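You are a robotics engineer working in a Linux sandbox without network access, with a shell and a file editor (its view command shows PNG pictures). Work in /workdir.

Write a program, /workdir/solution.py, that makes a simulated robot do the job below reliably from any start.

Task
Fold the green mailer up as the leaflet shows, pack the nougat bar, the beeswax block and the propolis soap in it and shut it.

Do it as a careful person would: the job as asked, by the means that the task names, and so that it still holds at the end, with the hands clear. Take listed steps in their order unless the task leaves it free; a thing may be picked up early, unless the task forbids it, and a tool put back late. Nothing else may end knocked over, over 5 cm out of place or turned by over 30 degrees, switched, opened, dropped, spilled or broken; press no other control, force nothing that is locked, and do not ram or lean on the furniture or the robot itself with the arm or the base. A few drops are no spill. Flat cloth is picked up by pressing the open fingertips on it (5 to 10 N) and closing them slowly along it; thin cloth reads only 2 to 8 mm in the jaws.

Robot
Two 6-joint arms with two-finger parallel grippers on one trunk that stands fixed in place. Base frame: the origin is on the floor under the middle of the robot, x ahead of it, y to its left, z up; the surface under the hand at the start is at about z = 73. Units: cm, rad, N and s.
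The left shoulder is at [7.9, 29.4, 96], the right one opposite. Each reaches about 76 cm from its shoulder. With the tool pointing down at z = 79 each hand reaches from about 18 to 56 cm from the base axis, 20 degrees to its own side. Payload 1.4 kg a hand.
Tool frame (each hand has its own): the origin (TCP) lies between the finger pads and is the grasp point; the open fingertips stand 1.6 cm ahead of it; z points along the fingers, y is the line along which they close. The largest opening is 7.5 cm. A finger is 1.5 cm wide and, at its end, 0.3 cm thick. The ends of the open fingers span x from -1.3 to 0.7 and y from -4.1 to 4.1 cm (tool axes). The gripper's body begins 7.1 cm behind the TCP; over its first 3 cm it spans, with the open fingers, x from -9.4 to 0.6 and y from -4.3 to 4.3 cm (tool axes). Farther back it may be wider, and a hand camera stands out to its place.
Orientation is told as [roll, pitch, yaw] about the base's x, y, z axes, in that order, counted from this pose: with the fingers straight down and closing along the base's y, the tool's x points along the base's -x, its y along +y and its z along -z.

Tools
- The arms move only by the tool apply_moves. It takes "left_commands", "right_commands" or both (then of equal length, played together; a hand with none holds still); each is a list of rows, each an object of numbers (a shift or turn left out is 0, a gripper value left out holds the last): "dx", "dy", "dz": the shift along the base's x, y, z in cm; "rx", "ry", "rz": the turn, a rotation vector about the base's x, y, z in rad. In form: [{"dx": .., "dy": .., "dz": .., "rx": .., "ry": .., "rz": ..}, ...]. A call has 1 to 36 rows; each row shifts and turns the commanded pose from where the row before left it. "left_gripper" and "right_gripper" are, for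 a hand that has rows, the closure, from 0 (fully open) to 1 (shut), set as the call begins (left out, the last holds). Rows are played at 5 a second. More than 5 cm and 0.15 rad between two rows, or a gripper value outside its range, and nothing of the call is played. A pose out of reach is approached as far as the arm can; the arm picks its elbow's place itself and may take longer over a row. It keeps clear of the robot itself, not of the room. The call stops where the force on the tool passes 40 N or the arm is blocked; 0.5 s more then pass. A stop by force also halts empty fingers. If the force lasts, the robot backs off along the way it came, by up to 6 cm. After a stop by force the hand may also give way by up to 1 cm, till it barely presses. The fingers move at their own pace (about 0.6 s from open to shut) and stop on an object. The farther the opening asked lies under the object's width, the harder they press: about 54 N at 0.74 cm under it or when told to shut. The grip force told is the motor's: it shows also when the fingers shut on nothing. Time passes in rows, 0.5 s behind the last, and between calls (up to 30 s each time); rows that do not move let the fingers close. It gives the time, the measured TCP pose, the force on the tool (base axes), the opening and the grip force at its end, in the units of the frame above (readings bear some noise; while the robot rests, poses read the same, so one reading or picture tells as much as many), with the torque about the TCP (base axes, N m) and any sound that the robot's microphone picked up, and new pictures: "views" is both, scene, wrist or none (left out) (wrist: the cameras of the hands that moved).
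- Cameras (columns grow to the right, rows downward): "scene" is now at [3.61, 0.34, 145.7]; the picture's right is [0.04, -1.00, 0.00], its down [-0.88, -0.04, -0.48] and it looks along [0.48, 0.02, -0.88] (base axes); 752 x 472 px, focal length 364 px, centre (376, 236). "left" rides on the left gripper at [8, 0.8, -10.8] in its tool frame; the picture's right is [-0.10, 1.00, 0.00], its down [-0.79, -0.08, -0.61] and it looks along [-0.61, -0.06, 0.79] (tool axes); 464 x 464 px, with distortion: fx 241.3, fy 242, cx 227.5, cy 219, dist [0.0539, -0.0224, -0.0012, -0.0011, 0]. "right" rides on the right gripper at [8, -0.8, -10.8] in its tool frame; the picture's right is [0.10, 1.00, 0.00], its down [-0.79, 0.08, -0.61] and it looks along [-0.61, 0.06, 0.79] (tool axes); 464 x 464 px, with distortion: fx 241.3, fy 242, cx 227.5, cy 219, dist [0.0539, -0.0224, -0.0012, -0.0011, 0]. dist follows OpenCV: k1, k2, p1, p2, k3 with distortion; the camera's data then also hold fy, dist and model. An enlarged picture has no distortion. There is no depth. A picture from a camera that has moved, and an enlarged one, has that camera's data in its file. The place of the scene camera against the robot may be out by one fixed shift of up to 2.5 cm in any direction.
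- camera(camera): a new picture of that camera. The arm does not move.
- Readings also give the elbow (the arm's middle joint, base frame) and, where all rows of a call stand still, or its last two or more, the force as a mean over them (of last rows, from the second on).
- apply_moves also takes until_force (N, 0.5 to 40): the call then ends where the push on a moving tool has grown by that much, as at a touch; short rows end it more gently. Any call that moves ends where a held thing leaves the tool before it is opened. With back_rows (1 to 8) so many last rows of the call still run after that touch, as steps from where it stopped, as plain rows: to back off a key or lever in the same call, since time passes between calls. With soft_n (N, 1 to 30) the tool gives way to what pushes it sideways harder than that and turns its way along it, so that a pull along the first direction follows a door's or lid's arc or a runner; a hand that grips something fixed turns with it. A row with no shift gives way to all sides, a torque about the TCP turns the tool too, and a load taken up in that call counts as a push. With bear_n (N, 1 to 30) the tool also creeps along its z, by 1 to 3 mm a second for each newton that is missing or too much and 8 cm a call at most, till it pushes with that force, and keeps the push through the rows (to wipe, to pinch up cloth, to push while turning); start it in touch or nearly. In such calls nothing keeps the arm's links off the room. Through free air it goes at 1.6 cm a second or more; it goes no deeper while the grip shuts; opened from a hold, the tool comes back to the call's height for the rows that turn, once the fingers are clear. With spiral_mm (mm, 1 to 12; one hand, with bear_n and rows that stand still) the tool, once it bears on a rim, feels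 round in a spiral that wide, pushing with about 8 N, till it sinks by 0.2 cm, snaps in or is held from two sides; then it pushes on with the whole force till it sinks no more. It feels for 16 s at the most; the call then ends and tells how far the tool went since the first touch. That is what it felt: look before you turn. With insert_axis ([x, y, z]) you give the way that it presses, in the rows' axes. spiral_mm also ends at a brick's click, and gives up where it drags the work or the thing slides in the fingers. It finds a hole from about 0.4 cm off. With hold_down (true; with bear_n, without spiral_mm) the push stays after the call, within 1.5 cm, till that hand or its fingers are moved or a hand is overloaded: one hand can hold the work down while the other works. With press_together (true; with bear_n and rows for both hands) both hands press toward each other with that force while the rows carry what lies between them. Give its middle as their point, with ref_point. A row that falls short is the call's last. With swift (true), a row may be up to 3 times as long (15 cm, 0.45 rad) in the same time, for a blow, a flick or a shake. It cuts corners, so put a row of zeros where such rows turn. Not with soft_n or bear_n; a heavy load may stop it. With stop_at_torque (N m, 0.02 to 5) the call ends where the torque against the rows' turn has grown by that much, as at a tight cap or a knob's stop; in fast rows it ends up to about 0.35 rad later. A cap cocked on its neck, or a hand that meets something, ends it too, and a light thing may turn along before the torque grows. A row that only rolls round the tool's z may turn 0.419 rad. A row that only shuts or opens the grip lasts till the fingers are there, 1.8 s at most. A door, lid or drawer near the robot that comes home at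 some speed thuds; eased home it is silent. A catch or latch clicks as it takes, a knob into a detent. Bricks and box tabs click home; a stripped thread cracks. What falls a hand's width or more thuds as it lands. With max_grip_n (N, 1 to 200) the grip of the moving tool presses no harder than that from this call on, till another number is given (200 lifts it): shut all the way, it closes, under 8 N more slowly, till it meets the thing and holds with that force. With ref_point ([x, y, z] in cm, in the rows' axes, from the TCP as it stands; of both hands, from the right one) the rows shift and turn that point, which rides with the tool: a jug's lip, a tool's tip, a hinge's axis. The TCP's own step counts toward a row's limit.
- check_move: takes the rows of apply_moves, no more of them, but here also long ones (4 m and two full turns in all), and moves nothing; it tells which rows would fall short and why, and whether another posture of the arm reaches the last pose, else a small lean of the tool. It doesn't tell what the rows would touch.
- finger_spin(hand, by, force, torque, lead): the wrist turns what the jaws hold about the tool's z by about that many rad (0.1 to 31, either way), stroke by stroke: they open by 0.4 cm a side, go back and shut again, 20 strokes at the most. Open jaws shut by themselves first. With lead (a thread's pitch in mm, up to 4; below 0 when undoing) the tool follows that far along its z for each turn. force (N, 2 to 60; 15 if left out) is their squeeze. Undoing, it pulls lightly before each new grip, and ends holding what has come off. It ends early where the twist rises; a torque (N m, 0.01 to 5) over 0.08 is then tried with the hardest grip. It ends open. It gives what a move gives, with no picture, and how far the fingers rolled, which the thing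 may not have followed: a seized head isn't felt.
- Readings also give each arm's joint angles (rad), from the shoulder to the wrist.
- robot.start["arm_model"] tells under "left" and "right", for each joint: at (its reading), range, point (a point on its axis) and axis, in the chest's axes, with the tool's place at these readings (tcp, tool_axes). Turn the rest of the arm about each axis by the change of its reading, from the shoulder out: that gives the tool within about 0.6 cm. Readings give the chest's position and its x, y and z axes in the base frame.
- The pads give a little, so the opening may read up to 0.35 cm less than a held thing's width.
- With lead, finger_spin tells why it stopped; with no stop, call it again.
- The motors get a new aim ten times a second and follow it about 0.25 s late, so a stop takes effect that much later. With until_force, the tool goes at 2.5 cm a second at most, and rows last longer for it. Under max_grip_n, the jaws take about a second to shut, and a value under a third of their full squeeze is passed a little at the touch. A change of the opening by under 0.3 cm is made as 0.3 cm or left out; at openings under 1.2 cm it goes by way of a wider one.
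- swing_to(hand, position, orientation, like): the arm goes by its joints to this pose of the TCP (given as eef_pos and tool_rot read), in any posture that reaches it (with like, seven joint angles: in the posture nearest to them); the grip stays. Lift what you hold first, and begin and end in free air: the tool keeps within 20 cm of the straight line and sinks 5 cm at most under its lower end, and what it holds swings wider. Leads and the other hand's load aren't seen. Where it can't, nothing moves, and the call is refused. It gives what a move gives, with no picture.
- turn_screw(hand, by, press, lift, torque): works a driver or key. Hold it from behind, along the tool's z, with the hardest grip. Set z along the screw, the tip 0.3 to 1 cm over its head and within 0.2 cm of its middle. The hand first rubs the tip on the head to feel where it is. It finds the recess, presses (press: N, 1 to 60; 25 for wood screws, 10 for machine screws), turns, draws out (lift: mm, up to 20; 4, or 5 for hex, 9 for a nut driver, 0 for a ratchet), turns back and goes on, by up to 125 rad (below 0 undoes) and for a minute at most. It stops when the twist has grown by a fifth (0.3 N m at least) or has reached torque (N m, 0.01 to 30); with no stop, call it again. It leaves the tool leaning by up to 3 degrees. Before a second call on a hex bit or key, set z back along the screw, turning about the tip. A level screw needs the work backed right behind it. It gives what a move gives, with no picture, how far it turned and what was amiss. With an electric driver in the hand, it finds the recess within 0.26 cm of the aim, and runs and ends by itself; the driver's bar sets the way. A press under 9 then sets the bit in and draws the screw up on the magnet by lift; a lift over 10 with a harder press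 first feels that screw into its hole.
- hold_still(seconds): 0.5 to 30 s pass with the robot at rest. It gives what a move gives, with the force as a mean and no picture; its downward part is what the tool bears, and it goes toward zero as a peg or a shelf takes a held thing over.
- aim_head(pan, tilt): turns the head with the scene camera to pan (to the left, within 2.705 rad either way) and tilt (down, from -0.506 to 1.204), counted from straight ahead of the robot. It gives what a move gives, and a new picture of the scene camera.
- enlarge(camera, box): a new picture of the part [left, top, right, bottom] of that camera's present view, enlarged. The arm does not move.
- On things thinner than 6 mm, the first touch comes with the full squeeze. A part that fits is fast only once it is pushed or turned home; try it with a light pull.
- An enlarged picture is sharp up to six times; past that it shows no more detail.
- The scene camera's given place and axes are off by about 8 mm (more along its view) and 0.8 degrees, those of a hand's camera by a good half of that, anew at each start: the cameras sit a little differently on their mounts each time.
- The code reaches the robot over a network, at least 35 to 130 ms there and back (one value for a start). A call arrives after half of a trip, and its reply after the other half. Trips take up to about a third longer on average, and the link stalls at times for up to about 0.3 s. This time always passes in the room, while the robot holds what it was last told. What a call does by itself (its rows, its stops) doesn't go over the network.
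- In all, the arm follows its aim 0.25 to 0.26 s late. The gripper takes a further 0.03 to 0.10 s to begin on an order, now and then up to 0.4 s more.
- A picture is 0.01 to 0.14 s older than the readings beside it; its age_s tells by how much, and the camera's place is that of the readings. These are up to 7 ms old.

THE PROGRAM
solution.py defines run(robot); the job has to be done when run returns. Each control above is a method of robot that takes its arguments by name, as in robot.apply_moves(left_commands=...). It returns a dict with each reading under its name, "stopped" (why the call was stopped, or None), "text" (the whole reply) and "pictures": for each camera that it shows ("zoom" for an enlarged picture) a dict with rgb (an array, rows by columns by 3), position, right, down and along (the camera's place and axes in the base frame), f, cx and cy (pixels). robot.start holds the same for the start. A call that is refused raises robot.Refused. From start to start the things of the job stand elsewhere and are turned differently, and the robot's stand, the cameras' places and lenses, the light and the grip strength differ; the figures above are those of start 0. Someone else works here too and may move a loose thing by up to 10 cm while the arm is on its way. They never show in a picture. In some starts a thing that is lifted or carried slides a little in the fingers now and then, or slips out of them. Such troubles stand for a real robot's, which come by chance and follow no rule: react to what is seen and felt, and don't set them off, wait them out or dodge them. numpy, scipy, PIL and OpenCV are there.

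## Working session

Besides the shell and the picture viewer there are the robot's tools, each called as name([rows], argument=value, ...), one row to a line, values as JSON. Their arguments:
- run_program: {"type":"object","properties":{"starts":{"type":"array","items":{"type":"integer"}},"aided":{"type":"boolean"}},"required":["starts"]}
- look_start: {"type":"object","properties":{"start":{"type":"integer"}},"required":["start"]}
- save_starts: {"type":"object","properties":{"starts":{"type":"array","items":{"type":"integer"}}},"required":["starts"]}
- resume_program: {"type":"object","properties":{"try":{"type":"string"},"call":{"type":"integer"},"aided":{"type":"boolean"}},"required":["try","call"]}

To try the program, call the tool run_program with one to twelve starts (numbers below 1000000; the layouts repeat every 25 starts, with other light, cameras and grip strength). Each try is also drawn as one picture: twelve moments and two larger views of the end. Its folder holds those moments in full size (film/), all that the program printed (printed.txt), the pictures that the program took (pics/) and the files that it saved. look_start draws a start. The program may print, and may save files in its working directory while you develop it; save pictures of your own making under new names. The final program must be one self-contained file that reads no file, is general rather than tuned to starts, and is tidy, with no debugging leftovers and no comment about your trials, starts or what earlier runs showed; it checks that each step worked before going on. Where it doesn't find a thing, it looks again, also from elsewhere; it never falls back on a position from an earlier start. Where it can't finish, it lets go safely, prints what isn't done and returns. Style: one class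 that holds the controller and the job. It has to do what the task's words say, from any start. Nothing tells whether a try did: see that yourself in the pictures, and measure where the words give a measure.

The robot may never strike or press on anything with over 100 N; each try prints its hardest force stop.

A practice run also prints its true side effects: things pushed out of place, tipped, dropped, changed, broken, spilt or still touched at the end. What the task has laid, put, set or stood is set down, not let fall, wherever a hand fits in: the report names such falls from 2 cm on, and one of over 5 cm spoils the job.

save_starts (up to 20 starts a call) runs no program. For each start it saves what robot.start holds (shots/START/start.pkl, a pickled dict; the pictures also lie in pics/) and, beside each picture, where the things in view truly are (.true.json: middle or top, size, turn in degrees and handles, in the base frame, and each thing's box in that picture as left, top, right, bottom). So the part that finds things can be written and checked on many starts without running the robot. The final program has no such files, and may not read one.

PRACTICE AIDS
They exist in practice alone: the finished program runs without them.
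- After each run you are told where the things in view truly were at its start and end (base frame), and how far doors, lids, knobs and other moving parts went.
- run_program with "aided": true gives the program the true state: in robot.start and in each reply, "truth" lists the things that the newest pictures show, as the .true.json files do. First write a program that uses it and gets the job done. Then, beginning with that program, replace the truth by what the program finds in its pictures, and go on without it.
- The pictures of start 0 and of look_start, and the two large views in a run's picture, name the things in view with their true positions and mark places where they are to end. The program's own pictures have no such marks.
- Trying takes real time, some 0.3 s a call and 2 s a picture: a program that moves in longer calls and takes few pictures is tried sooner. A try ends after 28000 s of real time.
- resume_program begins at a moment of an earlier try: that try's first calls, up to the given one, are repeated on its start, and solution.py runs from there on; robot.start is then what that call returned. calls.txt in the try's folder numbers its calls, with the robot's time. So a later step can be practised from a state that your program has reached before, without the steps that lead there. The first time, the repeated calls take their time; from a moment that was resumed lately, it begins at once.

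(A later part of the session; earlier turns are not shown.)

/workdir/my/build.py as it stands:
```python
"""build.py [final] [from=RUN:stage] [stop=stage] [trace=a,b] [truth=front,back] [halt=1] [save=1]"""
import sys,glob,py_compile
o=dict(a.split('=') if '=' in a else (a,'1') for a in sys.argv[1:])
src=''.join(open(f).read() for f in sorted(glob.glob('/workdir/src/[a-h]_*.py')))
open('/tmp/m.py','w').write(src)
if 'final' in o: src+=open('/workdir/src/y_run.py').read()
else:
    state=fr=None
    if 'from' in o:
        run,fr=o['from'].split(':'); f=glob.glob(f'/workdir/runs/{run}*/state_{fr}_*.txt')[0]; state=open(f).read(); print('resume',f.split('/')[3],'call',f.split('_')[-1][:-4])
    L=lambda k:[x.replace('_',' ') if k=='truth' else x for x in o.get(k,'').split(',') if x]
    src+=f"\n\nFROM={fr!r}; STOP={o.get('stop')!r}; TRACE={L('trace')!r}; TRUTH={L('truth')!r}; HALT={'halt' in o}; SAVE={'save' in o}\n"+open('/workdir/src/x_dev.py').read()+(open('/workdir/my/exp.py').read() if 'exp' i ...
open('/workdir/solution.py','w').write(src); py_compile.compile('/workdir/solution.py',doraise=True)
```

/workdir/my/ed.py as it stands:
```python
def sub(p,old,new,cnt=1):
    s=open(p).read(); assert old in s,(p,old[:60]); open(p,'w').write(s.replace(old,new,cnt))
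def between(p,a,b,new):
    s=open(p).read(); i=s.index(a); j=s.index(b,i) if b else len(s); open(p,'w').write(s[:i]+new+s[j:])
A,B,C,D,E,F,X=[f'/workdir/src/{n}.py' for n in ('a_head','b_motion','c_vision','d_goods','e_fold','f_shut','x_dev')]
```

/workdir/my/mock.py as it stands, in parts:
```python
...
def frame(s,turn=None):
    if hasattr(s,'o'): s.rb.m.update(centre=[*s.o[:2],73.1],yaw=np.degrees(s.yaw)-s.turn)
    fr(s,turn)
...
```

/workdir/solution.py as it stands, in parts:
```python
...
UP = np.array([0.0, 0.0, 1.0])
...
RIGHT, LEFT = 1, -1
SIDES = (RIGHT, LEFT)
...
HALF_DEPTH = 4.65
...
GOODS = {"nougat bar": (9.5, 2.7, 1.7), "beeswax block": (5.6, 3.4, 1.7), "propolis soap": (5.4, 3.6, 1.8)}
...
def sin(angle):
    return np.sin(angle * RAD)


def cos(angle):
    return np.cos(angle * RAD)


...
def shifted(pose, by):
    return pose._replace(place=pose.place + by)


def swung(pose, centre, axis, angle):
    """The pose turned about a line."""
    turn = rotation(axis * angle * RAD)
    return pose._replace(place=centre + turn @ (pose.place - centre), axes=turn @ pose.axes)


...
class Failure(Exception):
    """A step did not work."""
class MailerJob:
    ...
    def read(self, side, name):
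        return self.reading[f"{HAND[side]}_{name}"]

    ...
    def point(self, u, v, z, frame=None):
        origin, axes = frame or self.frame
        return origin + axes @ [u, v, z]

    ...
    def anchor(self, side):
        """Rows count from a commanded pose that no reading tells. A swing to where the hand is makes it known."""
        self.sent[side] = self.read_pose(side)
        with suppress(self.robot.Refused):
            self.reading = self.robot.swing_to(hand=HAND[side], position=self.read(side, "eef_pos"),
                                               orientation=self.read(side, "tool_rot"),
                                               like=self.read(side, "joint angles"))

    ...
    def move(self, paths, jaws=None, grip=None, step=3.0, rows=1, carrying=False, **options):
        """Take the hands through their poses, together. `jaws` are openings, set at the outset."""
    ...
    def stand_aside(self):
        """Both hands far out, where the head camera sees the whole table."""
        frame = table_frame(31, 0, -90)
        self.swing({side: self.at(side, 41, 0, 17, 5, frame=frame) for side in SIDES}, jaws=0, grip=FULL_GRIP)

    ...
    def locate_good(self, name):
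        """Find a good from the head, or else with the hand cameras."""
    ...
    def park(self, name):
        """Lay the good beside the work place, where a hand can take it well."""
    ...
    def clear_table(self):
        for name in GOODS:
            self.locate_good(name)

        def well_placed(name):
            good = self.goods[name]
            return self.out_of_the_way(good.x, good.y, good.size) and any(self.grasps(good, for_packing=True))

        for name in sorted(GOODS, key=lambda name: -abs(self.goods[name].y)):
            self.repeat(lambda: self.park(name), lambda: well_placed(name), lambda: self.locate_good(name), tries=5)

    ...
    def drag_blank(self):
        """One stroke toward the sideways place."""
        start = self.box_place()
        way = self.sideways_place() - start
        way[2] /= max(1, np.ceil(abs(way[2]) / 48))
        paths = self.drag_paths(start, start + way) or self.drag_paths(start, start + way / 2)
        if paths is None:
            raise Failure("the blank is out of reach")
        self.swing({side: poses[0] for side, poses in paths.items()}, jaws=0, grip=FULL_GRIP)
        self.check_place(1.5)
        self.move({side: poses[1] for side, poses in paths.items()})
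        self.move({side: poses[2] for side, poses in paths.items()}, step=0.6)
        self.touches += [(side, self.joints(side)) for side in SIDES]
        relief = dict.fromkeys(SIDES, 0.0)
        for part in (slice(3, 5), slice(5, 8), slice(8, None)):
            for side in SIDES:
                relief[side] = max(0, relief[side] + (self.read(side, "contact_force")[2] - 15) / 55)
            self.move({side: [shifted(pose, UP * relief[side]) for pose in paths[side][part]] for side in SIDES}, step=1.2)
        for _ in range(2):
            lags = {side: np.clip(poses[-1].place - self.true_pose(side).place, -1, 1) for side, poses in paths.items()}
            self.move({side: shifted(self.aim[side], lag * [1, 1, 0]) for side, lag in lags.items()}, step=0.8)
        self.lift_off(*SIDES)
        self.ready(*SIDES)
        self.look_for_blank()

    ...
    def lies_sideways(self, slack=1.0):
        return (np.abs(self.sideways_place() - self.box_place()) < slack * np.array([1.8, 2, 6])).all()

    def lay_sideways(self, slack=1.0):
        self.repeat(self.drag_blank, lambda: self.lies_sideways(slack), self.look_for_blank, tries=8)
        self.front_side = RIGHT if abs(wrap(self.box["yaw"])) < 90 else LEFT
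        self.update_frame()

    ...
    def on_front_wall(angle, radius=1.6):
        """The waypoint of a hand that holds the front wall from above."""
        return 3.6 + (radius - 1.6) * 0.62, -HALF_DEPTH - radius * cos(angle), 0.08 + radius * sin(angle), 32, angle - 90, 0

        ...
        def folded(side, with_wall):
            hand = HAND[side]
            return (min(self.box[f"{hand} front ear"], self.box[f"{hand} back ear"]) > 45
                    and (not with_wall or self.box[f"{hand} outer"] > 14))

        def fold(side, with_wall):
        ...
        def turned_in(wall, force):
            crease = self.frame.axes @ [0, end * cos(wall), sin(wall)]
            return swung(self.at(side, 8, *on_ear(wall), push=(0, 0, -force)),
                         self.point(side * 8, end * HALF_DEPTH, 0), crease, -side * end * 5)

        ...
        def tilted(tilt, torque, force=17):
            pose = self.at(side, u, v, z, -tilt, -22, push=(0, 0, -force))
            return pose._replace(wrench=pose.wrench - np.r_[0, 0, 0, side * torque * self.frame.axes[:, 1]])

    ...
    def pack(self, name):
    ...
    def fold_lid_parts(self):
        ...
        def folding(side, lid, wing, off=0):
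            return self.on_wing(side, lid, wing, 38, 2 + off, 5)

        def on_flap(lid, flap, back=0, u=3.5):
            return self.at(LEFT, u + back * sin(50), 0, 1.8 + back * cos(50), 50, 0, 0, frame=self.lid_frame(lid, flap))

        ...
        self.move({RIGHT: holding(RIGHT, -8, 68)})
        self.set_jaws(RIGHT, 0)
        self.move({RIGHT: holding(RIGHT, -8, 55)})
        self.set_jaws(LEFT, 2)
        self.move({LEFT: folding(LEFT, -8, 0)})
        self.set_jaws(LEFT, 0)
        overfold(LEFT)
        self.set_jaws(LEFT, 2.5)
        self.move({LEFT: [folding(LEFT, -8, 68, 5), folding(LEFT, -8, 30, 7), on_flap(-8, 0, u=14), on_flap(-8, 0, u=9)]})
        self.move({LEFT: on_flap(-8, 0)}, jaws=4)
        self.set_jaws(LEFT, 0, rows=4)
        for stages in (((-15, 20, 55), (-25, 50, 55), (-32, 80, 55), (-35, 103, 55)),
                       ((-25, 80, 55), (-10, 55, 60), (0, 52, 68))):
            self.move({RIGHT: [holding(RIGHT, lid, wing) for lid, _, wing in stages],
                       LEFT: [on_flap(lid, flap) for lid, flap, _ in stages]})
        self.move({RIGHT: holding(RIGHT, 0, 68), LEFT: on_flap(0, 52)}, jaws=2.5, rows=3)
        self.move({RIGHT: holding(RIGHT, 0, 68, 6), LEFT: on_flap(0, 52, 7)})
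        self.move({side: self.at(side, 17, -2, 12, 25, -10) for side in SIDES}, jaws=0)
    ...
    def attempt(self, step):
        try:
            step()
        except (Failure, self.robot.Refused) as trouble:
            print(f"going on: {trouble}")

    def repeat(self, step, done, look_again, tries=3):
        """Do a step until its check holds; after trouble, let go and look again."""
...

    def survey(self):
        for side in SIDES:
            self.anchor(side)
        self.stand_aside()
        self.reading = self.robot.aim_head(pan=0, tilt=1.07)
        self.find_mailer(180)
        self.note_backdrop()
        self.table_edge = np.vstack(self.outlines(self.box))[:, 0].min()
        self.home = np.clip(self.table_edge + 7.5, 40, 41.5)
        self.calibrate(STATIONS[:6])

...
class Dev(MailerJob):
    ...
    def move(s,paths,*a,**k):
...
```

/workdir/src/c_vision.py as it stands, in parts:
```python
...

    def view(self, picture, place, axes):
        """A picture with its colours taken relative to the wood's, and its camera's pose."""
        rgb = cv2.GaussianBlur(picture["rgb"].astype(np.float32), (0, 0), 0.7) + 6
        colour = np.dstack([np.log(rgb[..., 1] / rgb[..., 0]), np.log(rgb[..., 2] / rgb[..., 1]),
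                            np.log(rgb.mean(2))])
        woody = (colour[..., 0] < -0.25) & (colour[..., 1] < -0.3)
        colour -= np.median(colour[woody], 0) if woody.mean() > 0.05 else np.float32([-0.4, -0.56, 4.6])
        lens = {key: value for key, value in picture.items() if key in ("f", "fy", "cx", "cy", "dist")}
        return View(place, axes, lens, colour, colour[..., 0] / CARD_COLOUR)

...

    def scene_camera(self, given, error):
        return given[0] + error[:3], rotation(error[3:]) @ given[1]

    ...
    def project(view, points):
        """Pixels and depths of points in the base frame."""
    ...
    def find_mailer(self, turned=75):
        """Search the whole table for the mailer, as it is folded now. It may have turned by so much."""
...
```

```bash
cd /workdir && sed -n '/def leave_front_wall/,$p' src/e_fold.py
```

```text
    def leave_front_wall(self, side, angle=HELD_WALL):
        self.set_jaws(side, 3)
        self.go(side, self.on_front_wall(angle, 10))

    def fold_ear(self, side, end):
        """Sweep the front (-1) or back (+1) ear inward with the closed fingers."""
        wall = self.box["back" if end > 0 else "front"]

        def behind(angle, radius=3.1):
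            depth = radius * sin(angle) - 0.35 * cos(angle)
            return (8 + radius * cos(angle) + 0.35 * sin(angle), end * (HALF_DEPTH + 1.8 * cos(wall) - depth * sin(wall)),
                    0.08 + 1.8 * sin(wall) + depth * cos(wall), 50, 0, 0)

        self.swing({side: self.at(side, 16, end * 7, 8, 50, 0, 0)}, jaws=0)
        self.go(side, (14, end * 7, 2, 50, 0, 0), behind(-15))
        self.go(side, *map(behind, (30, 60, 90, 115, 135, 150)), step=1.3)
        self.go(side, behind(120), behind(85, 3.3), behind(55, 4), (14, end * 2, 5, 50, 0, 0), step=1.5)

    def fold_ears(self, side):
        ears = {end: f"{HAND[side]} {name} ear" for end, name in ((-1, "front"), (1, "back"))}
        for _ in range(3):
            unfolded = [end for end, ear in ears.items() if self.box[ear] < 52]
            if not unfolded:
                return
            for end in unfolded:
                self.fold_ear(side, end)
            self.go(side, (20, 0, 8, 50, 0, -20))
            self.look({"back": (45, 90), **dict.fromkeys(ears.values(), (0, 100))}, **dict.fromkeys(ears.values(), 70))
        if min(self.box[ear] for ear in ears.values()) < 45:
            raise Failure(f"the {HAND[side]} ears do not stay in")

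    def raise_side(self, side):
        """Tilt the box by its front wall, get the fingers under the side wall and crease it."""
        v, outer, level = -1.8, f"{HAND[side]} outer", self.at(-side, *self.on_front_wall(HELD_WALL))
        tilted = swung(level, self.point(-side * 8.32, 0, 0), self.frame.axes[:, 1], -side * 8)
        for _ in range(3):
            self.swing({side: self.at(side, 21, v, 7, 60)}, jaws=0)
            self.move({-side: tilted})
            self.go(side, (21, v, 4, 60), (20, v, 1.5, 60), (16, v, 1.5, 60))
            self.move({-side: level, side: self.at(side, 15, v, 3.6, 60)}, rows=3)
            self.go(side, (12, v, 6.4, 60), (8.3, v, 7.5, 50), step=1.5)
            self.go(side, (13, v, 6.4, 60), (18, v, 4.5, 60), (20, v, 6, 55), (23, v, 11, 40))
            self.look({outer: (0, 90)}, **{outer: 40})
            if self.box[outer] > 20:
                return
        raise Failure(f"the {HAND[side]} side wall does not stay raised")

    def look_at_walls(self):
        ranges = {"front": (45, 95), "back": (45, 95)}
        for hand in HAND.values():
            ranges.update({f"{hand} front ear": (0, 100), f"{hand} back ear": (0, 100), f"{hand} outer": (0, 90)})
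        self.look(ranges)

    def fold_ears_and_sides(self):
        def folded(side, with_wall):
            hand = HAND[side]
            return (min(self.box[f"{hand} front ear"], self.box[f"{hand} back ear"]) > 45
                    and (not with_wall or self.box[f"{hand} outer"] > 14))

        def fold(side, with_wall):
            self.centre_box()
            self.take_front_wall(-side)
            self.fold_ears(side)
            if with_wall:
                self.raise_side(side)
            self.leave_front_wall(-side)
            self.ready(*SIDES)
            self.look_at_walls()

        for step in ((RIGHT, False), (LEFT, True), (RIGHT, True)):
            self.repeat(lambda: fold(*step), lambda: folded(*step), self.look_at_walls)

    @staticmethod
    def side_at(side, outer, top, inner, ears):
        hand = HAND[side]
        return {f"{hand} outer": outer, f"{hand} top": top, f"{hand} inner": inner,
                f"{hand} front ear": ears, f"{hand} back ear": ears}

    def straddle(self, side, outer, inner, away):
        """Put the fingertips at two places (u, z) on either side of the rolling wall."""
        du, dz = np.subtract(inner, outer)
        opening = np.hypot(du, dz)
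        self.go(side, (outer[0], 0, outer[1], np.arctan2(dz, -du) / RAD, away, -90, -opening / 2),
                jaws=opening, rows=4)

    def stand_side_up(self, side):
        """Get under the side wall and raise it, which also pushes the ears in."""
        self.swing({side: self.at(side, 21, 0, 10, 45)}, jaws=0, grip=FULL_GRIP)
        self.go(side, (20.5, 0, 1.5, 60), (15.5, 0, 1.4, 60))
        self.go(side, (12.6, 0, 1.4, 60), (11.2, 0, 2.5, 60), (10, 0, 3.6, 60), (9.1, 0, 4.3, 60), step=0.7)
        for outer, inner in (((9.6, 3.4), (8.6, 5.2)), ((10, 3.1), (8.2, 6.5)), ((10.3, 2.8), (7.7, 7.6))):
            self.straddle(side, outer, inner, 0)

    def roll_side(self, side):
        """Roll the inner wall over the ears. Were the outer wall to lean in, the ears would be wedged away."""
        self.box.update(self.side_at(side, 45, 40, 55, 70))
        for fingers in (((9.3, 2.6), (5.8, 7), 0), ((9, 2.2), (5.4, 5.2), -11), ((8.8, 1.9), (5.5, 3.4), -22),
                        ((8.6, 1.3), (5.2, 1.7), -22)):
            self.straddle(side, *fingers)
        self.cage_side(side)

    def cage_side(self, side):
        """Keep the rolled wall loosely between the fingertips, with the wrist out of the other arm's way."""
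        self.straddle(side, (8.65, 1), (5.85, 1.65), -22)

    def pinch_side(self, side, out=0, away=-22):
        self.go(side, (7.95, 0, 1.7, out, away), jaws=0, grip=FULL_GRIP, rows=4)
        if self.read(side, "width") < 0.55:
            raise Failure(f"the {HAND[side]} side wall is not in the jaws")

    def right_wall(self, side, end):
        """Take the front (-1) or back (+1) ear and push it down till its wall meets the other, rolled side."""
        def on_ear(wall):
            return (end * (HALF_DEPTH + height * cos(wall) - reach * sin(wall)),
                    0.15 + height * sin(wall) + reach * cos(wall), 0, end * (84 - wall) + lean)

        def turned_in(wall, force):
            crease = self.frame.axes @ [0, end * cos(wall), sin(wall)]
            return swung(self.at(side, 8, *on_ear(wall), push=(0, 0, -force)),
                         self.point(side * 8, end * HALF_DEPTH, 0), crease, -side * end * 5)

        # The hand leans further than the other one, or the wrists would meet; its camera stays off the table.
        start = self.box["back" if end > 0 else "front"]
        reach, height, lean = (2.8, 1.6, -36) if end > 0 else (3.4, 2.2, max(-42, 32 - start))
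        v, _, _, away = grip = on_ear(start)
        self.go(side, (9, v - 1, 7, 4, away), (8.7, *grip), jaws=4.6, grip=FULL_GRIP)
        self.go(side, (8.1, *grip), jaws=0, rows=4)
        self.move({side: turned_in(82, 8)}, rows=3)
        self.attempt(lambda: self.move({side: [turned_in(90, 12), turned_in(99, 13)]}, rows=3))
        at_stop = self.true_pose(side)._replace(wrench=turned_in(90, 5).wrench)
        self.move({side: at_stop}, rows=3)
        # There the wall leans in a little and would catch the side's top.
        self.move({side: swung(at_stop, self.point(0, end * HALF_DEPTH, 0.15), self.frame.axes[:, 0], -end * 2.2)}, rows=3)

    def step_back(self, side, opening):
        """Open the jaws round a side wall or an ear and draw them off."""
        self.move({side: self.true_pose(side)}, rows=2)
        self.set_jaws(side, opening)
        self.withdraw(side, (7 - self.tip(side)[2]) / -self.aim[side].axes[2, 2], 5)
        self.go(side, (14, -4, 10, 20, -20, -50))

    def square_walls(self, side):
        """The free hand sets the back wall upright, then the front wall. A pinch on the ears keeps them so."""
        helper = -side
        self.look({"front": (55, 95), "back": (50, 95)}, **self.side_at(side, 90, 75, 85, 90))
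        self.right_wall(helper, 1)
        self.pinch_side(side, out=2)
        self.step_back(helper, 1.6)
        self.look({"front": (55, 95)}, back=91, **self.side_at(side, 90, 65, 115, 90))
        self.right_wall(helper, -1)
        self.step_back(helper, 1.6)

    def push_tab_home(self, side):
        """Tilt the pinching hand inward, so that its inner pad drags the inner wall down. True if the tab clicks."""
        def tilted(tilt, torque, force=17):
            pose = self.at(side, u, v, z, -tilt, -22, push=(0, 0, -force))
            return pose._replace(wrench=pose.wrench - np.r_[0, 0, 0, side * torque * self.frame.axes[:, 1]])

        u, v, z = self.tip(side)
        self.heard.clear()
        self.move({side: tilted(0, 0)}, rows=2)
        self.attempt(lambda: self.move({side: [tilted(4, 140), tilted(8, 230), tilted(12, 260), tilted(15, 280)]}, rows=3))
        # Tilting back under the grip would draw the tab out again.
        self.move({side: tilted(14, 110, 9)}, rows=2)
        self.move({side: [tilted(10, 0, 0), self.at(side, 7.6, 0, 1.7, 0, -22)]}, jaws=3.4, rows=1)
        return any("click" in sound for sound in self.heard)

    def lock_side(self, side):
        helper, first = -side, not self.locked
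        self.centre_box()
        if first:
            self.take_front_wall(helper)
        else:
            self.swing({helper: self.at(helper, 8.5, -5.4, 8.2, 4, -40)}, jaws=3.6, grip=FULL_GRIP)
            self.go(helper, (7.95, 0, 1.7, 0, -40))
            self.pinch_side(helper, away=-40)
            self.check_place(1.5)
        self.stand_side_up(side)
        if first:
            self.go(helper, self.on_front_wall(83), rows=3)
        self.roll_side(side)
        if first:
            self.leave_front_wall(helper, 83)
            self.go(helper, (14, -3, 10, 20, -20, -50))
        else:
            self.step_back(helper, 3.6)
        for _ in range(2):
            if first:
                self.square_walls(side)
            else:
                self.pinch_side(side)
            if self.push_tab_home(side):
                break
            self.cage_side(side)
        else:
            raise Failure(f"the {HAND[side]} side wall did not click")
        self.locked.add(side)
        self.step_back(side, 6)
        self.ready(*SIDES)
        self.look_at_sides()

    def look_at_sides(self):
        """See which side walls stay locked: only these keep the front and the back wall upright."""
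        ranges = {"front": (50, 95), "back": (50, 95), "lid": (-45, 20)}
        for side, hand in HAND.items():
            if side in self.locked:
                self.box.update(self.side_at(side, 90, 90, 90, 90), front=90, back=90)
            else:
                ranges[f"{hand} outer"] = (0, 90)
        self.look(ranges)
        if min(self.box["front"], self.box["back"]) < 78:
            self.locked.clear()
        elif self.locked:
            self.box.update(front=90, back=90)

    def seat_sides(self):
        """Press both rolled walls fully down."""
        def both(u, z, force=0):
            return {side: self.at(side, u, -0.5, z, 55, push=(0.2 * force, 0, -force)) for side in SIDES}

        self.swing(both(10, 10), jaws=0, grip=FULL_GRIP)
        self.move(both(6.8, 6.2))
        self.move(both(6.8, 4.9, 16), rows=4)
        self.lift_off(*SIDES)
        self.ready(*SIDES)
        self.look()

    def lock_sides(self):
        def lock_next():
            self.lock_side(LEFT if self.locked else RIGHT)

        self.repeat(lock_next, lambda: len(self.locked) == 2, self.look_at_sides, tries=6)
        self.attempt(self.seat_sides)
        self.home = LID_PLACE
        self.todo.remove("fold the mailer")
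```

```bash
cd /workdir && python my/build.py final >/dev/null; awk 'length>120{print FILENAME":"FNR": "length}' src/[a-f]*.py; python -m pyflakes solution.py 2>&1 | head; python - <<'E'
import ast,re
s=open('/workdir/solution.py').read(); t=ast.parse(s)
names=[n.name for n in ast.walk(t) if isinstance(n,(ast.FunctionDef,ast.ClassDef))]+[x.id for n in t.body if isinstance(n,ast.Assign) for tt in n.targets for x in ast.walk(tt) if isinstance(x,ast.Name)]+[a.name for n in t.body if isinstance(n,ast.ImportFrom) for a in n.names]+re.findall(r'self\.(\w+)\s*=',s)
print([n for n in set(names) if len(re.findall(r'\b'+n+r'\b',s))<2])
for f in ast.walk(t):
    if isinstance(f,ast.FunctionDef):
        st={x.id for x in ast.walk(f) if isinstance(x,ast.Name) and isinstance(x.ctx,ast.Store)}|{a.arg for a in f.args.args}; ld={x.id for x in ast.walk(f) if isinstance(x,ast.Name) and isinstance(x.ctx,ast.Load)}
        if st-ld-{'_'}: print(f.name,st-ld-{'_'})
E
cat src/y_run.py
```

```text
src/c_vision.py:234: 122
src/c_vision.py:265: 122
src/e_fold.py:63: 123
src/e_fold.py:256: 124
src/e_fold.py:276: 122
src/e_fold.py:398: 123
src/e_fold.py:427: 123
src/f_shut.py:108: 122
python3.13: No module named pyflakes
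['__init__']
view {'self'}
scene_camera {'self'}
visible_edges {'depth'}


def run(robot):
    MailerJob(robot).work()
```

```bash
cd /workdir && sed -n '/def project/,/def block_outline/p' src/c_vision.py
```

```text
    def project(view, points):
        """Pixels and depths of points in the base frame."""
        lens, local = view.lens, (points - view.place) @ view.axes
        depth = np.maximum(local[..., 2], 1e-3)
        x, y = local[..., 0] / depth, local[..., 1] / depth
        if "dist" in lens:
            k1, k2, p1, p2 = lens["dist"][:4]
            r2 = np.minimum(x * x + y * y, 2.5)
            radial = 1 + k1 * r2 + k2 * r2 * r2
            x, y = (x * radial + 2 * p1 * x * y + p2 * (r2 + 2 * x * x),
                    y * radial + p1 * (r2 + 2 * y * y) + 2 * p2 * x * y)
        return np.stack([x * lens["f"] + lens["cx"], y * lens.get("fy", lens["f"]) + lens["cy"]], -1), depth

    @staticmethod
    def pixel_values(image, pixels):
        return map_coordinates(image, [pixels[..., 1] - 0.5, pixels[..., 0] - 0.5], order=1, cval=0.5)

    def from_above(self, view, image, corner, shape, cell, height=0.0):
        """The image laid onto a level plane: rows run along x and columns along y from the corner."""
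        x, y = np.indices(shape) * cell + np.reshape(corner, (2, 1, 1))
        pixels = self.project(view, np.dstack([x, y, np.full(shape, TABLE + height)]))[0] - 0.5
        return cv2.remap(image.astype(np.float32), np.clip(pixels, -9, 9999).astype(np.float32), None,
                         cv2.INTER_LINEAR)

    @staticmethod
    def shadow(view, polygons, corner, shape, cell, height=0.0):
        """What the polygons hide of such a plane."""
        mask = np.zeros(shape, np.uint8)
        for polygon in polygons:
            rays = polygon - view.place
            spots = view.place[:2] + rays[:, :2] * ((TABLE + height - view.place[2]) / np.minimum(rays[:, 2:], -0.5))
            cv2.fillPoly(mask, [np.int32((spots - corner)[:, ::-1] / cell * 16)], 1, cv2.LINE_8, 4)
        return mask.astype(np.float32)

    def card_or_wood(self, view):
        """+1 where the picture shows card or what is packed in it, -1 where it shows the table, 0 elsewhere."""
        seen = (view.green > 0.68).astype(np.float32) - (view.green < 0.22)
        for name in self.packed:
            seen[self.marked(view, name) > 0] = 1
        return seen

    def card_from_above(self, view, corner, shape, cell):
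        """The same as a map of the table, without the green things that are not the mailer."""
        seen = self.from_above(view, self.card_or_wood(view), corner, shape, cell)
        if "dist" in view.lens:
            return seen
        foreign = self.from_above(view._replace(lens=self.overview.lens), self.backdrop, corner, shape, cell)
        return np.minimum(seen, 1 - foreign)

    # ---------------------------------------------------- model of the mailer

    def sample_blank(self):
        """A map of which panel lies where on the blank, and points along all panel edges."""
        self.panel_map = np.full((500, 500), -1, np.int16)
        for index, panel in enumerate(self.panels):
            cv2.fillPoly(self.panel_map, [np.int32(np.round(panel.outline[:, 1::-1] * 10 + 250))], index)
        points, normals, owners = [], [], []
        for index, panel in enumerate(self.panels):
            for start, end in zip(panel.outline, np.roll(panel.outline, -1, 0)):
                count = int(np.linalg.norm(end - start) / 0.45)
                points += [start + (end - start) * (k + 0.5) / count for k in range(count)]
                normals += [np.cross(unit(end - start), UP)] * count
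                owners += [index] * count
        self.edge_points, self.edge_normals, self.edge_owners = map(np.array, (points, normals, owners))
        beyond = self.panel_under(self.edge_points + 0.15 * self.edge_normals)
        parents = [panel.parent for panel in self.panels]
        names = [panel.name for panel in self.panels]
        self.edge_is_cut = np.array([
            other < 0 or (parents[other] != names[own] and parents[own] != names[other])
            for own, other in zip(self.edge_owners, beyond)])

    def panel_under(self, flat):
        cells = np.clip(np.round(flat[..., :2] * 10 + 250), 0, 499).astype(int)
        return self.panel_map[cells[..., 0], cells[..., 1]]

    def placements(self, box):
        """For each panel the turn and shift that take it from the flat blank to the base frame."""
        placed = {}
        for panel in self.panels:
            if panel.parent is None:
                placed[panel.name] = rotation(UP * box["yaw"] * RAD), np.array([box["x"], box["y"], TABLE + CARD / 2])
                continue
            turn, shift = placed[panel.parent]
            angle = box[panel.name] * RAD
            folded = turn @ rotation([panel.outward[1] * angle, -panel.outward[0] * angle, 0])
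            placed[panel.name] = folded, shift + (turn - folded) @ panel.hinge
        return np.array([turn for turn, _ in placed.values()]), np.array([shift for _, shift in placed.values()])

    def outlines(self, box):
        return [panel.outline @ turn.T + shift for panel, turn, shift in zip(self.panels, *self.placements(box))]

    def edges(self, box, eye, chosen=slice(None), thickness=CARD):
        """The edge points on the faces turned to the eye, with their outward and lengthwise directions."""
        turns, shifts = (placed[self.edge_owners[chosen]] for placed in self.placements(box))
        points = np.einsum("nij,nj->ni", turns, self.edge_points[chosen]) + shifts
        normals = np.einsum("nij,nj->ni", turns, self.edge_normals[chosen])
        faces = turns[:, :, 2]
        facing = np.clip((unit(eye - points) * faces).sum(1, keepdims=True) * 20, -1, 1)
        return points + faces * facing * thickness / 2, normals, np.cross(faces, normals)

    def card_on_rays(self, box, eye, points):
        """For each panel and point: how far behind the point the ray from the eye meets the panel."""
        turns, shifts = self.placements(box)
        starts = np.einsum("pji,pj->pi", turns, eye - shifts)[:, None]
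        rays = (points - eye) @ turns
        share = -starts[..., 2] / np.where(np.abs(rays[..., 2]) < 1e-6, 1e-6, rays[..., 2])
        hit = self.panel_under(starts + rays * share[..., None]) == np.arange(len(turns))[:, None]
        return np.where(hit, (share - 1) * np.linalg.norm(points - eye, axis=1), np.inf)

    def visible_edges(self, view, box):
        """The edge points at which green should end in the picture: indices, pixels and normals there."""
        points, normals, lengthwise = self.edges(box, view.place)
        rays = unit(points - view.place)
        outward = unit(np.cross(lengthwise, rays))
        outward *= np.sign((outward * normals).sum(1, keepdims=True))
        behind = self.card_on_rays(box, view.place, points + 0.25 * outward)
        alone = np.isinf(behind).all(0)
        bared = self.edge_is_cut & ((normals * rays).sum(1) < -0.45) & (behind.min(0) > -0.6)
        pixels, depth = self.project(view, points)
        inside = ((pixels > 4) & (pixels < np.array(view.green.shape[::-1]) - 4)).all(1)
        chosen = np.flatnonzero((alone | bared) & inside & (rays @ view.axes[:, 2] > 0.55))
        along = unit(self.project(view, points + 0.1 * lengthwise)[0] - pixels)
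        across = along[:, ::-1] * [1, -1]
        across *= np.sign(((self.project(view, points + 0.1 * outward)[0] - pixels) * across).sum(1, keepdims=True))
        return chosen, pixels[chosen], across[chosen]

    def match_edges(self, view, box, reach, beyond):
        """Where green truly ends near each visible edge point, searched `reach` pixels each way."""
        chosen, pixels, across = self.visible_edges(view, box)
        offsets = np.arange(-reach - 2.5, reach + 2.6, 0.5)
        green = self.pixel_values(view.green, pixels[:, None] + offsets[:, None] * across[:, None])
        drop = green[:, 3:-7] - green[:, 7:-3]
        score = np.where((green[:, :-10] > 0.7) & (green[:, 10:] < beyond),
                         drop * (1 - 0.4 * np.abs(offsets[5:-5]) / reach), 0)
        found = score.max(1) > 0.15
        spots = pixels + offsets[5:-5][score.argmax(1)][:, None] * across
        return chosen[found], spots[found], across[found]

    def agreement(self, view, box):
        """The length of the model's edges that the picture bears out."""
        _, pixels, across = self.visible_edges(view, box)
        step = across * max(1.5, 0.14 * view.lens["f"] / np.linalg.norm(view.place - [box["x"], box["y"], TABLE]))
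        inside, outside = self.pixel_values(view.green, pixels - step), self.pixel_values(view.green, pixels + step)
        return 0.45 * (np.clip((inside - 0.55) / 0.3, 0, 1) * np.clip((0.6 - outside) / 0.4, 0, 1)).sum()

    def cut_edges_seen(self, view, lines, box):
        """The length of the model's cut edges that show as brown lines on the green."""
        points, normals, _ = self.edges(box, view.place, thickness=0)
        facing = self.edge_is_cut & ((normals * unit(points - view.place)).sum(1) < -0.4)
        return 0.45 * self.pixel_values(lines, self.project(view, points[facing])[0]).sum()

    def search_mailer(self, view, box, yaws, corner, shape, cell):
        """The place at which the mailer's outline best covers what is green, and the share covered."""
        size = int(76 / cell)
        seen = np.pad(self.card_from_above(view, corner, shape, cell), size // 2)
        origin = np.array([box["x"], box["y"]]) - size // 2 * cell
        best = (-np.inf,)
        for yaw in yaws:
            mask = self.shadow(view, self.outlines({**box, "yaw": yaw}), origin, (size, size), cell)
            rim = cv2.dilate(mask, np.ones((int(3 / cell) | 1,) * 2)) - mask
            _, score, _, (column, row) = cv2.minMaxLoc(cv2.matchTemplate(seen, mask - 0.5 * rim, cv2.TM_CCORR))
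            if score > best[0]:
                best = score, corner[0] + row * cell, corner[1] + column * cell, yaw, mask.sum() + 0.5 * rim.sum()
        score, x, y, yaw, full = best
        return {**box, "x": x, "y": y, "yaw": wrap(yaw)}, score / full

    def refine(self, view, box, keys, reaches):
        """Fit the named values of the box to the edges in the picture."""
        scale = np.linalg.norm(view.place - [box["x"], box["y"], TABLE]) / view.lens["f"]
        spread = np.array([2.0 if key in ("x", "y") else 8.0 for key in keys])
        for reach in reaches:
            chosen, spots, across = self.match_edges(view, box, max(2, round(reach / scale)), 0.5)

            def misses(change):
                changed = {**box, **{key: box[key] + by for key, by in zip(keys, change)}}
                pixels = self.project(view, self.edges(changed, view.place, chosen)[0])[0]
                return ((pixels - spots) * across).sum(1) * scale

            start = misses(np.zeros(len(keys)))
            slopes = np.array([(misses(step) - start) / step.sum() for step in np.diag(spread / 100)]).T
            change = np.zeros(len(keys))
            for _ in range(5):
                weight = 1 / (1 + ((start + slopes @ change) / (reach / 3)) ** 2) / 0.15 ** 2
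                change = -np.linalg.solve(slopes.T * weight @ slopes + np.diag(spread ** -2.0), slopes.T * weight @ start)
            box = {**box, **{key: box[key] + by for key, by in zip(keys, change)}}
        return box

    def find_mailer(self, turned=75):
        """Search the whole table for the mailer, as it is folded now. It may have turned by so much."""
        view = self.scene_view()
        start, yaws = {**self.box, "x": 40.0, "y": 0.0}, self.box["yaw"] + np.arange(-turned, turned, 5)
        box, share = self.search_mailer(view, start, yaws, (15, -35), (110, 140), 0.5)
        if share < 0.4:
            raise Failure("the mailer is not to be seen")
        self.box = self.refine(view, box, ["x", "y", "yaw"], (1.5, 1.0, 0.6))

    def note_backdrop(self):
        """Remember where the head camera sees green that is not the mailer, such as the leaflet's drawings."""
        own = np.zeros(self.overview.green.shape, np.uint8)
        for outline in self.outlines(self.box):
            cv2.fillPoly(own, [np.int32(self.project(self.overview, outline)[0])], 1)
        foreign = (self.overview.green > 0.62) & (cv2.dilate(own, np.ones((13, 13))) == 0)
        self.backdrop = cv2.dilate(foreign.astype(np.uint8), np.ones((5, 5)))

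    def mailer_view(self):
        corners = np.vstack(self.outlines(self.box))
        pixels = self.project(self.overview, corners)[0]
        return self.scene_view(pixels.min(0) - 16, pixels.max(0) + 16)

    def track(self, view, box, ranges):
        """Fit the mailer's place and the named creases, each within its range. Also gives the share fitted."""
        cell = 0.2
        corner, shape = np.array([box["x"] - 25, box["y"] - 30]), (280, 300)
        width = int(0.6 * view.lens["f"] / np.linalg.norm(view.place - [box["x"], box["y"], TABLE])) | 1
        closed = cv2.morphologyEx(view.green, cv2.MORPH_CLOSE, cv2.getStructuringElement(cv2.MORPH_ELLIPSE, (width,) * 2))
        lines = cv2.GaussianBlur(np.clip((closed - view.green - 0.15) * 2, 0, 1) * (closed > 0.68), (0, 0), width / 8)
        seen = self.card_from_above(view._replace(green=closed), corner, shape, cell)

        def score(box):
            covered = self.shadow(view, self.outlines(box), corner, shape, cell)
            return ((covered * seen).sum() * cell ** 2 + 0.5 * self.agreement(view, box)
                    + 2 * self.cut_edges_seen(view, lines, box))

        def scanned(box, key, values):
            return max(({**box, key: float(value)} for value in values), key=score)

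        def matched(box, reach):
            mask = self.shadow(view, self.outlines(box), corner, shape, cell)
            steps = int(reach / cell)
            column, row = cv2.minMaxLoc(cv2.matchTemplate(np.pad(seen, steps), mask, cv2.TM_CCORR))[3]
            return {**box, "x": box["x"] + (row - steps) * cell, "y": box["y"] + (column - steps) * cell}

        def settled(box):
            for key, (low, high) in ranges.items():
                box = scanned(box, key, [box[key], *np.arange(low, high + 1, 3)])
            return self.refine(view, box, ["x", "y", "yaw", *ranges], (0.6, 0.35))

        moved = max((matched({**box, "yaw": box["yaw"] + by}, 4) for by in range(-12, 13, 3)), key=score)
        moved = self.refine(view, moved, ["x", "y", "yaw"], (0.8, 0.4))
        box = settled(max(settled(box), settled(moved), key=score))
        covered = self.shadow(view, self.outlines(box), corner, shape, cell) > 0
        card = seen > 0.5
        near = cv2.dilate(covered.astype(np.uint8), np.ones((15, 15))) > 0
        wrong = (covered & (seen < -0.5)).sum() + (card & near & ~covered).sum()
        return box, 1 - wrong / max((covered & card).sum(), 1)

    def look(self, ranges=None, **expected):
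        """See where the mailer is and how the named creases stand."""
        self.box.update(expected)
        box, fitted = self.track(self.mailer_view(), self.box, ranges or {})
        if fitted < 0.78:
            try:
                self.find_mailer()
            except Failure:
                if fitted < 0.6:
                    raise
            elsewhere, fitted_there = self.track(self.mailer_view(), self.box, ranges or {})
            box = elsewhere if fitted_there > fitted + 0.1 else box
        self.box = box
        self.update_frame()

    def update_frame(self):
        self.frame = table_frame(self.box["x"], self.box["y"], self.box["yaw"] - 90 * self.front_side)

    # -------------------------------------------------------------- the goods

    @staticmethod
    def block_outline(x, y, yaw, size):
```

```bash
cd /workdir && python - <<'E'
import os; os.chdir('/workdir'); exec(open('my/ed.py').read())
sub(C,'''    def view(self, picture, place, axes):''','''    @staticmethod
    def view(picture, place, axes):''')
sub(C,'''    def scene_camera(self, given, error):''','''    @staticmethod
    def scene_camera(given, error):''')
sub(C,'''        pixels, depth = self.project(view, points)
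        inside''','''        pixels = self.project(view, points)[0]
        inside''')
sub(C,'''                weight = 1 / (1 + ((start + slopes @ change) / (reach / 3)) ** 2) / 0.15 ** 2
                change = -np.linalg.solve(slopes.T * weight @ slopes + np.diag(spread ** -2.0), slopes.T * weight @ start)''','''                weighted = slopes.T / (1 + ((start + slopes @ change) / (reach / 3)) ** 2) / 0.15 ** 2
                change = -np.linalg.solve(weighted @ slopes + np.diag(spread ** -2.0), weighted @ start)''')
sub(C,'''        closed = cv2.morphologyEx(view.green, cv2.MORPH_CLOSE, cv2.getStructuringElement(cv2.MORPH_ELLIPSE, (width,) * 2))''','''        disc = cv2.getStructuringElement(cv2.MORPH_ELLIPSE, (width, width))
        closed = cv2.morphologyEx(view.green, cv2.MORPH_CLOSE, disc)''')
sub(E,'''            self.move({side: [shifted(pose, UP * relief[side]) for pose in paths[side][part]] for side in SIDES}, step=1.2)''','''            self.move({side: [shifted(pose, UP * relief[side]) for pose in paths[side][part]] for side in SIDES},
                      step=1.2)''')
sub(E,'''        return 3.6 + (radius - 1.6) * 0.62, -HALF_DEPTH - radius * cos(angle), 0.08 + radius * sin(angle), 32, angle - 90, 0''','''        return (3.6 + (radius - 1.6) * 0.62, -HALF_DEPTH - radius * cos(angle), 0.08 + radius * sin(angle),
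                32, angle - 90, 0)''')
sub(E,'''            return (8 + radius * cos(angle) + 0.35 * sin(angle), end * (HALF_DEPTH + 1.8 * cos(wall) - depth * sin(wall)),
                    0.08''','''            return (8 + radius * cos(angle) + 0.35 * sin(angle),
                    end * (HALF_DEPTH + 1.8 * cos(wall) - depth * sin(wall)),
                    0.08''')
sub(E,'''        self.move({side: swung(at_stop, self.point(0, end * HALF_DEPTH, 0.15), self.frame.axes[:, 0], -end * 2.2)}, rows=3)''','''        foot = self.point(0, end * HALF_DEPTH, 0.15)
        self.move({side: swung(at_stop, foot, self.frame.axes[:, 0], -end * 2.2)}, rows=3)''')
sub(E,'''        self.attempt(lambda: self.move({side: [tilted(4, 140), tilted(8, 230), tilted(12, 260), tilted(15, 280)]}, rows=3))''','''        path = [tilted(4, 140), tilted(8, 230), tilted(12, 260), tilted(15, 280)]
        self.attempt(partial(self.move, {side: path}, rows=3))''')
sub(E,'''        self.attempt(lambda: self.move({side: [turned_in(90, 12), turned_in(99, 13)]}, rows=3))''','''        self.attempt(partial(self.move, {side: [turned_in(90, 12), turned_in(99, 13)]}, rows=3))''')
sub(E,'''            self.repeat(lambda: fold(*step), lambda: folded(*step), self.look_at_walls)''','''            self.repeat(partial(fold, *step), partial(folded, *step), self.look_at_walls)''')
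sub(E,'''        self.repeat(self.drag_blank, lambda: self.lies_sideways(slack), self.look_for_blank, tries=8)''','''        self.repeat(self.drag_blank, partial(self.lies_sideways, slack), self.look_for_blank, tries=8)''')
sub(D,'''            self.repeat(lambda: self.park(name), lambda: well_placed(name), lambda: self.locate_good(name), tries=5)''','''            self.repeat(partial(self.park, name), partial(well_placed, name), partial(self.locate_good, name), tries=5)''')
sub(F,'''        self.move({LEFT: [folding(LEFT, -8, 68, 5), folding(LEFT, -8, 30, 7), on_flap(-8, 0, u=14), on_flap(-8, 0, u=9)]})''','''        self.move({LEFT: [folding(LEFT, -8, 68, 5), folding(LEFT, -8, 30, 7),
                          on_flap(-8, 0, u=14), on_flap(-8, 0, u=9)]})''')
sub(F,'''        for name in GOODS:
            self.repeat(lambda: self.pack(name), lambda: name in self.packed, self.look, tries=4)''','''        def is_packed(name):
            return name in self.packed

        for name in GOODS:
            self.repeat(partial(self.pack, name), partial(is_packed, name), self.look, tries=4)''')
sub(F,'''    def survey(self):
        for side in SIDES:
            self.anchor(side)
        self.stand_aside()
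        self.reading = self.robot.aim_head(pan=0, tilt=1.07)
        self.find_mailer(180)
''','''    def seek_mailer(self):
        for pan, tilt in ((0, 1.07), (0, 0.9), (0.2, 1.15), (-0.2, 1.15)):
            self.reading = self.robot.aim_head(pan=pan, tilt=tilt)
            with suppress(Failure):
                return self.find_mailer(180)
        raise Failure("the mailer is not to be seen")

    def survey(self):
        for side in SIDES:
            self.anchor(side)
        self.stand_aside()
        self.seek_mailer()
''')
E
python my/build.py final >/dev/null; awk 'length>120{print FILENAME":"FNR": "length}' solution.py; python my/build.py; sed -n '/def locate_camera/,$p' src/c_vision.py
```

```text
    def locate_camera(self, view, reaches):
        """The camera's pose against the flat blank and the information on it, or None."""
        def moved(change):
            return view._replace(place=view.place + change[:3], axes=rotation(change[3:]) @ view.axes)

        change = np.zeros(6)
        for reach in reaches:
            chosen, spots, across = self.match_edges(moved(change), self.box, reach, 0.3)
            if len(chosen) < 45:
                return None
            points = self.edges(self.box, view.place, chosen)[0]

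            def misses(change):
                pixels = self.project(moved(change), points)[0]
                return np.r_[((pixels - spots) * across).sum(1), change / [3, 3, 3, 0.1, 0.1, 0.1]]

            fit = least_squares(misses, change, loss="soft_l1", f_scale=reach / 6, x_scale=[1, 1, 1, .03, .03, .03])
            change = fit.x
        if np.median(np.abs(fit.fun)) > 0.7:
            return None
        return moved(change), fit.jac.T @ fit.jac / 2.0 ** 2

    def roughly_aligned(self, view):
        """The view turned so that the blank's outline falls on the one in the picture."""
        seen = cv2.GaussianBlur(self.card_or_wood(view), (0, 0), 3)
        card, wood = np.maximum(seen, 0), np.maximum(-seen, 0)
        shifts = np.mgrid[-60:61:4, -60:61:4].reshape(2, -1).T
        best = (-1,)
        for roll in (-4, -2, 0, 2, 4):
            rolled = view._replace(axes=view.axes @ rotation(UP * roll * RAD))
            _, pixels, across = self.visible_edges(rolled, self.box)

            def values(image, offset):
                spots = pixels + offset * across + shifts[:, None]
                return map_coordinates(image, [spots[..., 1], spots[..., 0]], order=0)

            score = (values(card, -5) * values(wood, 5)).sum(1)
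            if score.max() > best[0]:
                best = score.max(), rolled, shifts[score.argmax()] * 0.85 / view.lens["f"]
        _, rolled, (right, down) = best
        return rolled._replace(axes=rolled.axes @ rotation([down, -right, 0]))

    def sighting(self, camera, given, view, reaches):
        """One camera's pose in the frame of the flat blank, with the weights of its six parts."""
        located = self.locate_camera(view, reaches)
        if located is None:
            return []
        view, information = located
        origin, axes = table_frame(self.box["x"], self.box["y"], self.box["yaw"])
        play = [0.01] * 3 + [0.0002] * 3 if camera == "scene" else [0.06] * 3 + [0.003] * 3
        weights = np.linalg.cholesky(np.linalg.inv(np.linalg.inv(information) + np.diag(play) ** 2)).T
        return [(camera, given, axes.T @ (view.place - origin), axes.T @ view.axes, weights)]

    def solve_errors(self):
        """Fit the arms' and cameras' errors and the blank's places to all sightings."""
        arm_spread = [0.06] * 6 + [0.8] * 3 + [0.35] * 3 + [0.008] * 3
        spread = np.array(2 * arm_spread + [1.2] * 3 + [0.012] * 3)
        first_places = np.ravel([place for place, _ in self.sightings])

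        def misses(values):
            errors = {RIGHT: values[:15], LEFT: values[15:30]}
            parts = []
            for place, (_, sightings) in zip(values[36:].reshape(-1, 3), self.sightings):
                origin, axes = table_frame(*place)
                for camera, given, seen_place, seen_axes, weights in sightings:
                    if camera == "scene":
                        pose = self.scene_camera(given, values[30:36])
                    else:
                        pose = self.hand_camera(camera, given, errors[camera])
                    parts.append(weights @ np.r_[pose[0] - origin - axes @ seen_place,
                                                 rotation_vector(pose[1] @ (axes @ seen_axes).T)])
            heights = []
            for side, joints in self.touches:
                place, axes, _ = self.forward(side, joints + errors[side][:6])
                heights.append((place + errors[side][6:9] + axes @ [0.15, 0, FINGERTIP])[2] - TABLE - 0.08)
            return np.r_[np.concatenate(parts), np.divide(heights, 0.06), values[:36] / spread]

        start = np.r_[self.arm_error[RIGHT], self.arm_error[LEFT], self.scene_error, first_places]
        scale = np.r_[spread, np.ones(len(first_places))]
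        values = least_squares(misses, start, x_scale=scale, max_nfev=6).x
        values = least_squares(misses, values, x_scale=scale, loss="soft_l1", f_scale=3, max_nfev=8).x
        self.arm_error = {RIGHT: values[:15], LEFT: values[15:30]}
        self.scene_error = values[30:36]
        self.box.update(zip(PLACE, values[-3:]))
        self.update_frame()
        self.overview = self.overview._replace(
            **dict(zip(("place", "axes"), self.scene_camera(self.scene_given, self.scene_error))))
        for side in SIDES:
            self.aim[side] = self.true_pose(side)

    def calibrate(self, stations):
        """Take pictures of the flat blank with all cameras and fit the errors of arms and cameras."""
        for _ in range(3):
            self.look()
            before = np.array([self.box[key] for key in PLACE])
            view = self.mailer_view()
            sightings = self.sighting("scene", self.scene_given, view, (6, 3, 2))
            x, y, _ = self.point(0, 5, 0, table_frame(*before))
            frame = table_frame(np.clip(x, 37, 43), np.clip(y, -6, 6), -90)
            for station in stations:
                self.swing({side: self.at(side, *station, frame=frame) for side in SIDES}, jaws=0)
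                for side in SIDES:
                    view, given = self.hand_view(side)
                    sightings += self.sighting(side, given, self.roughly_aligned(view), (20, 12, 6, 3))
            self.ready(*SIDES)
            self.look()
            lay_still = np.abs(wrap(before - [self.box[key] for key in ("x", "y", "yaw")])).max() < 0.7
            cameras = [sighting[0] for sighting in sightings]
            if lay_still and "scene" in cameras and min(map(cameras.count, SIDES)) >= len(stations) - 2:
                self.sightings.append((before, sightings))
                self.solve_errors()
                return
        raise Failure("the hand cameras do not make out the blank")
```

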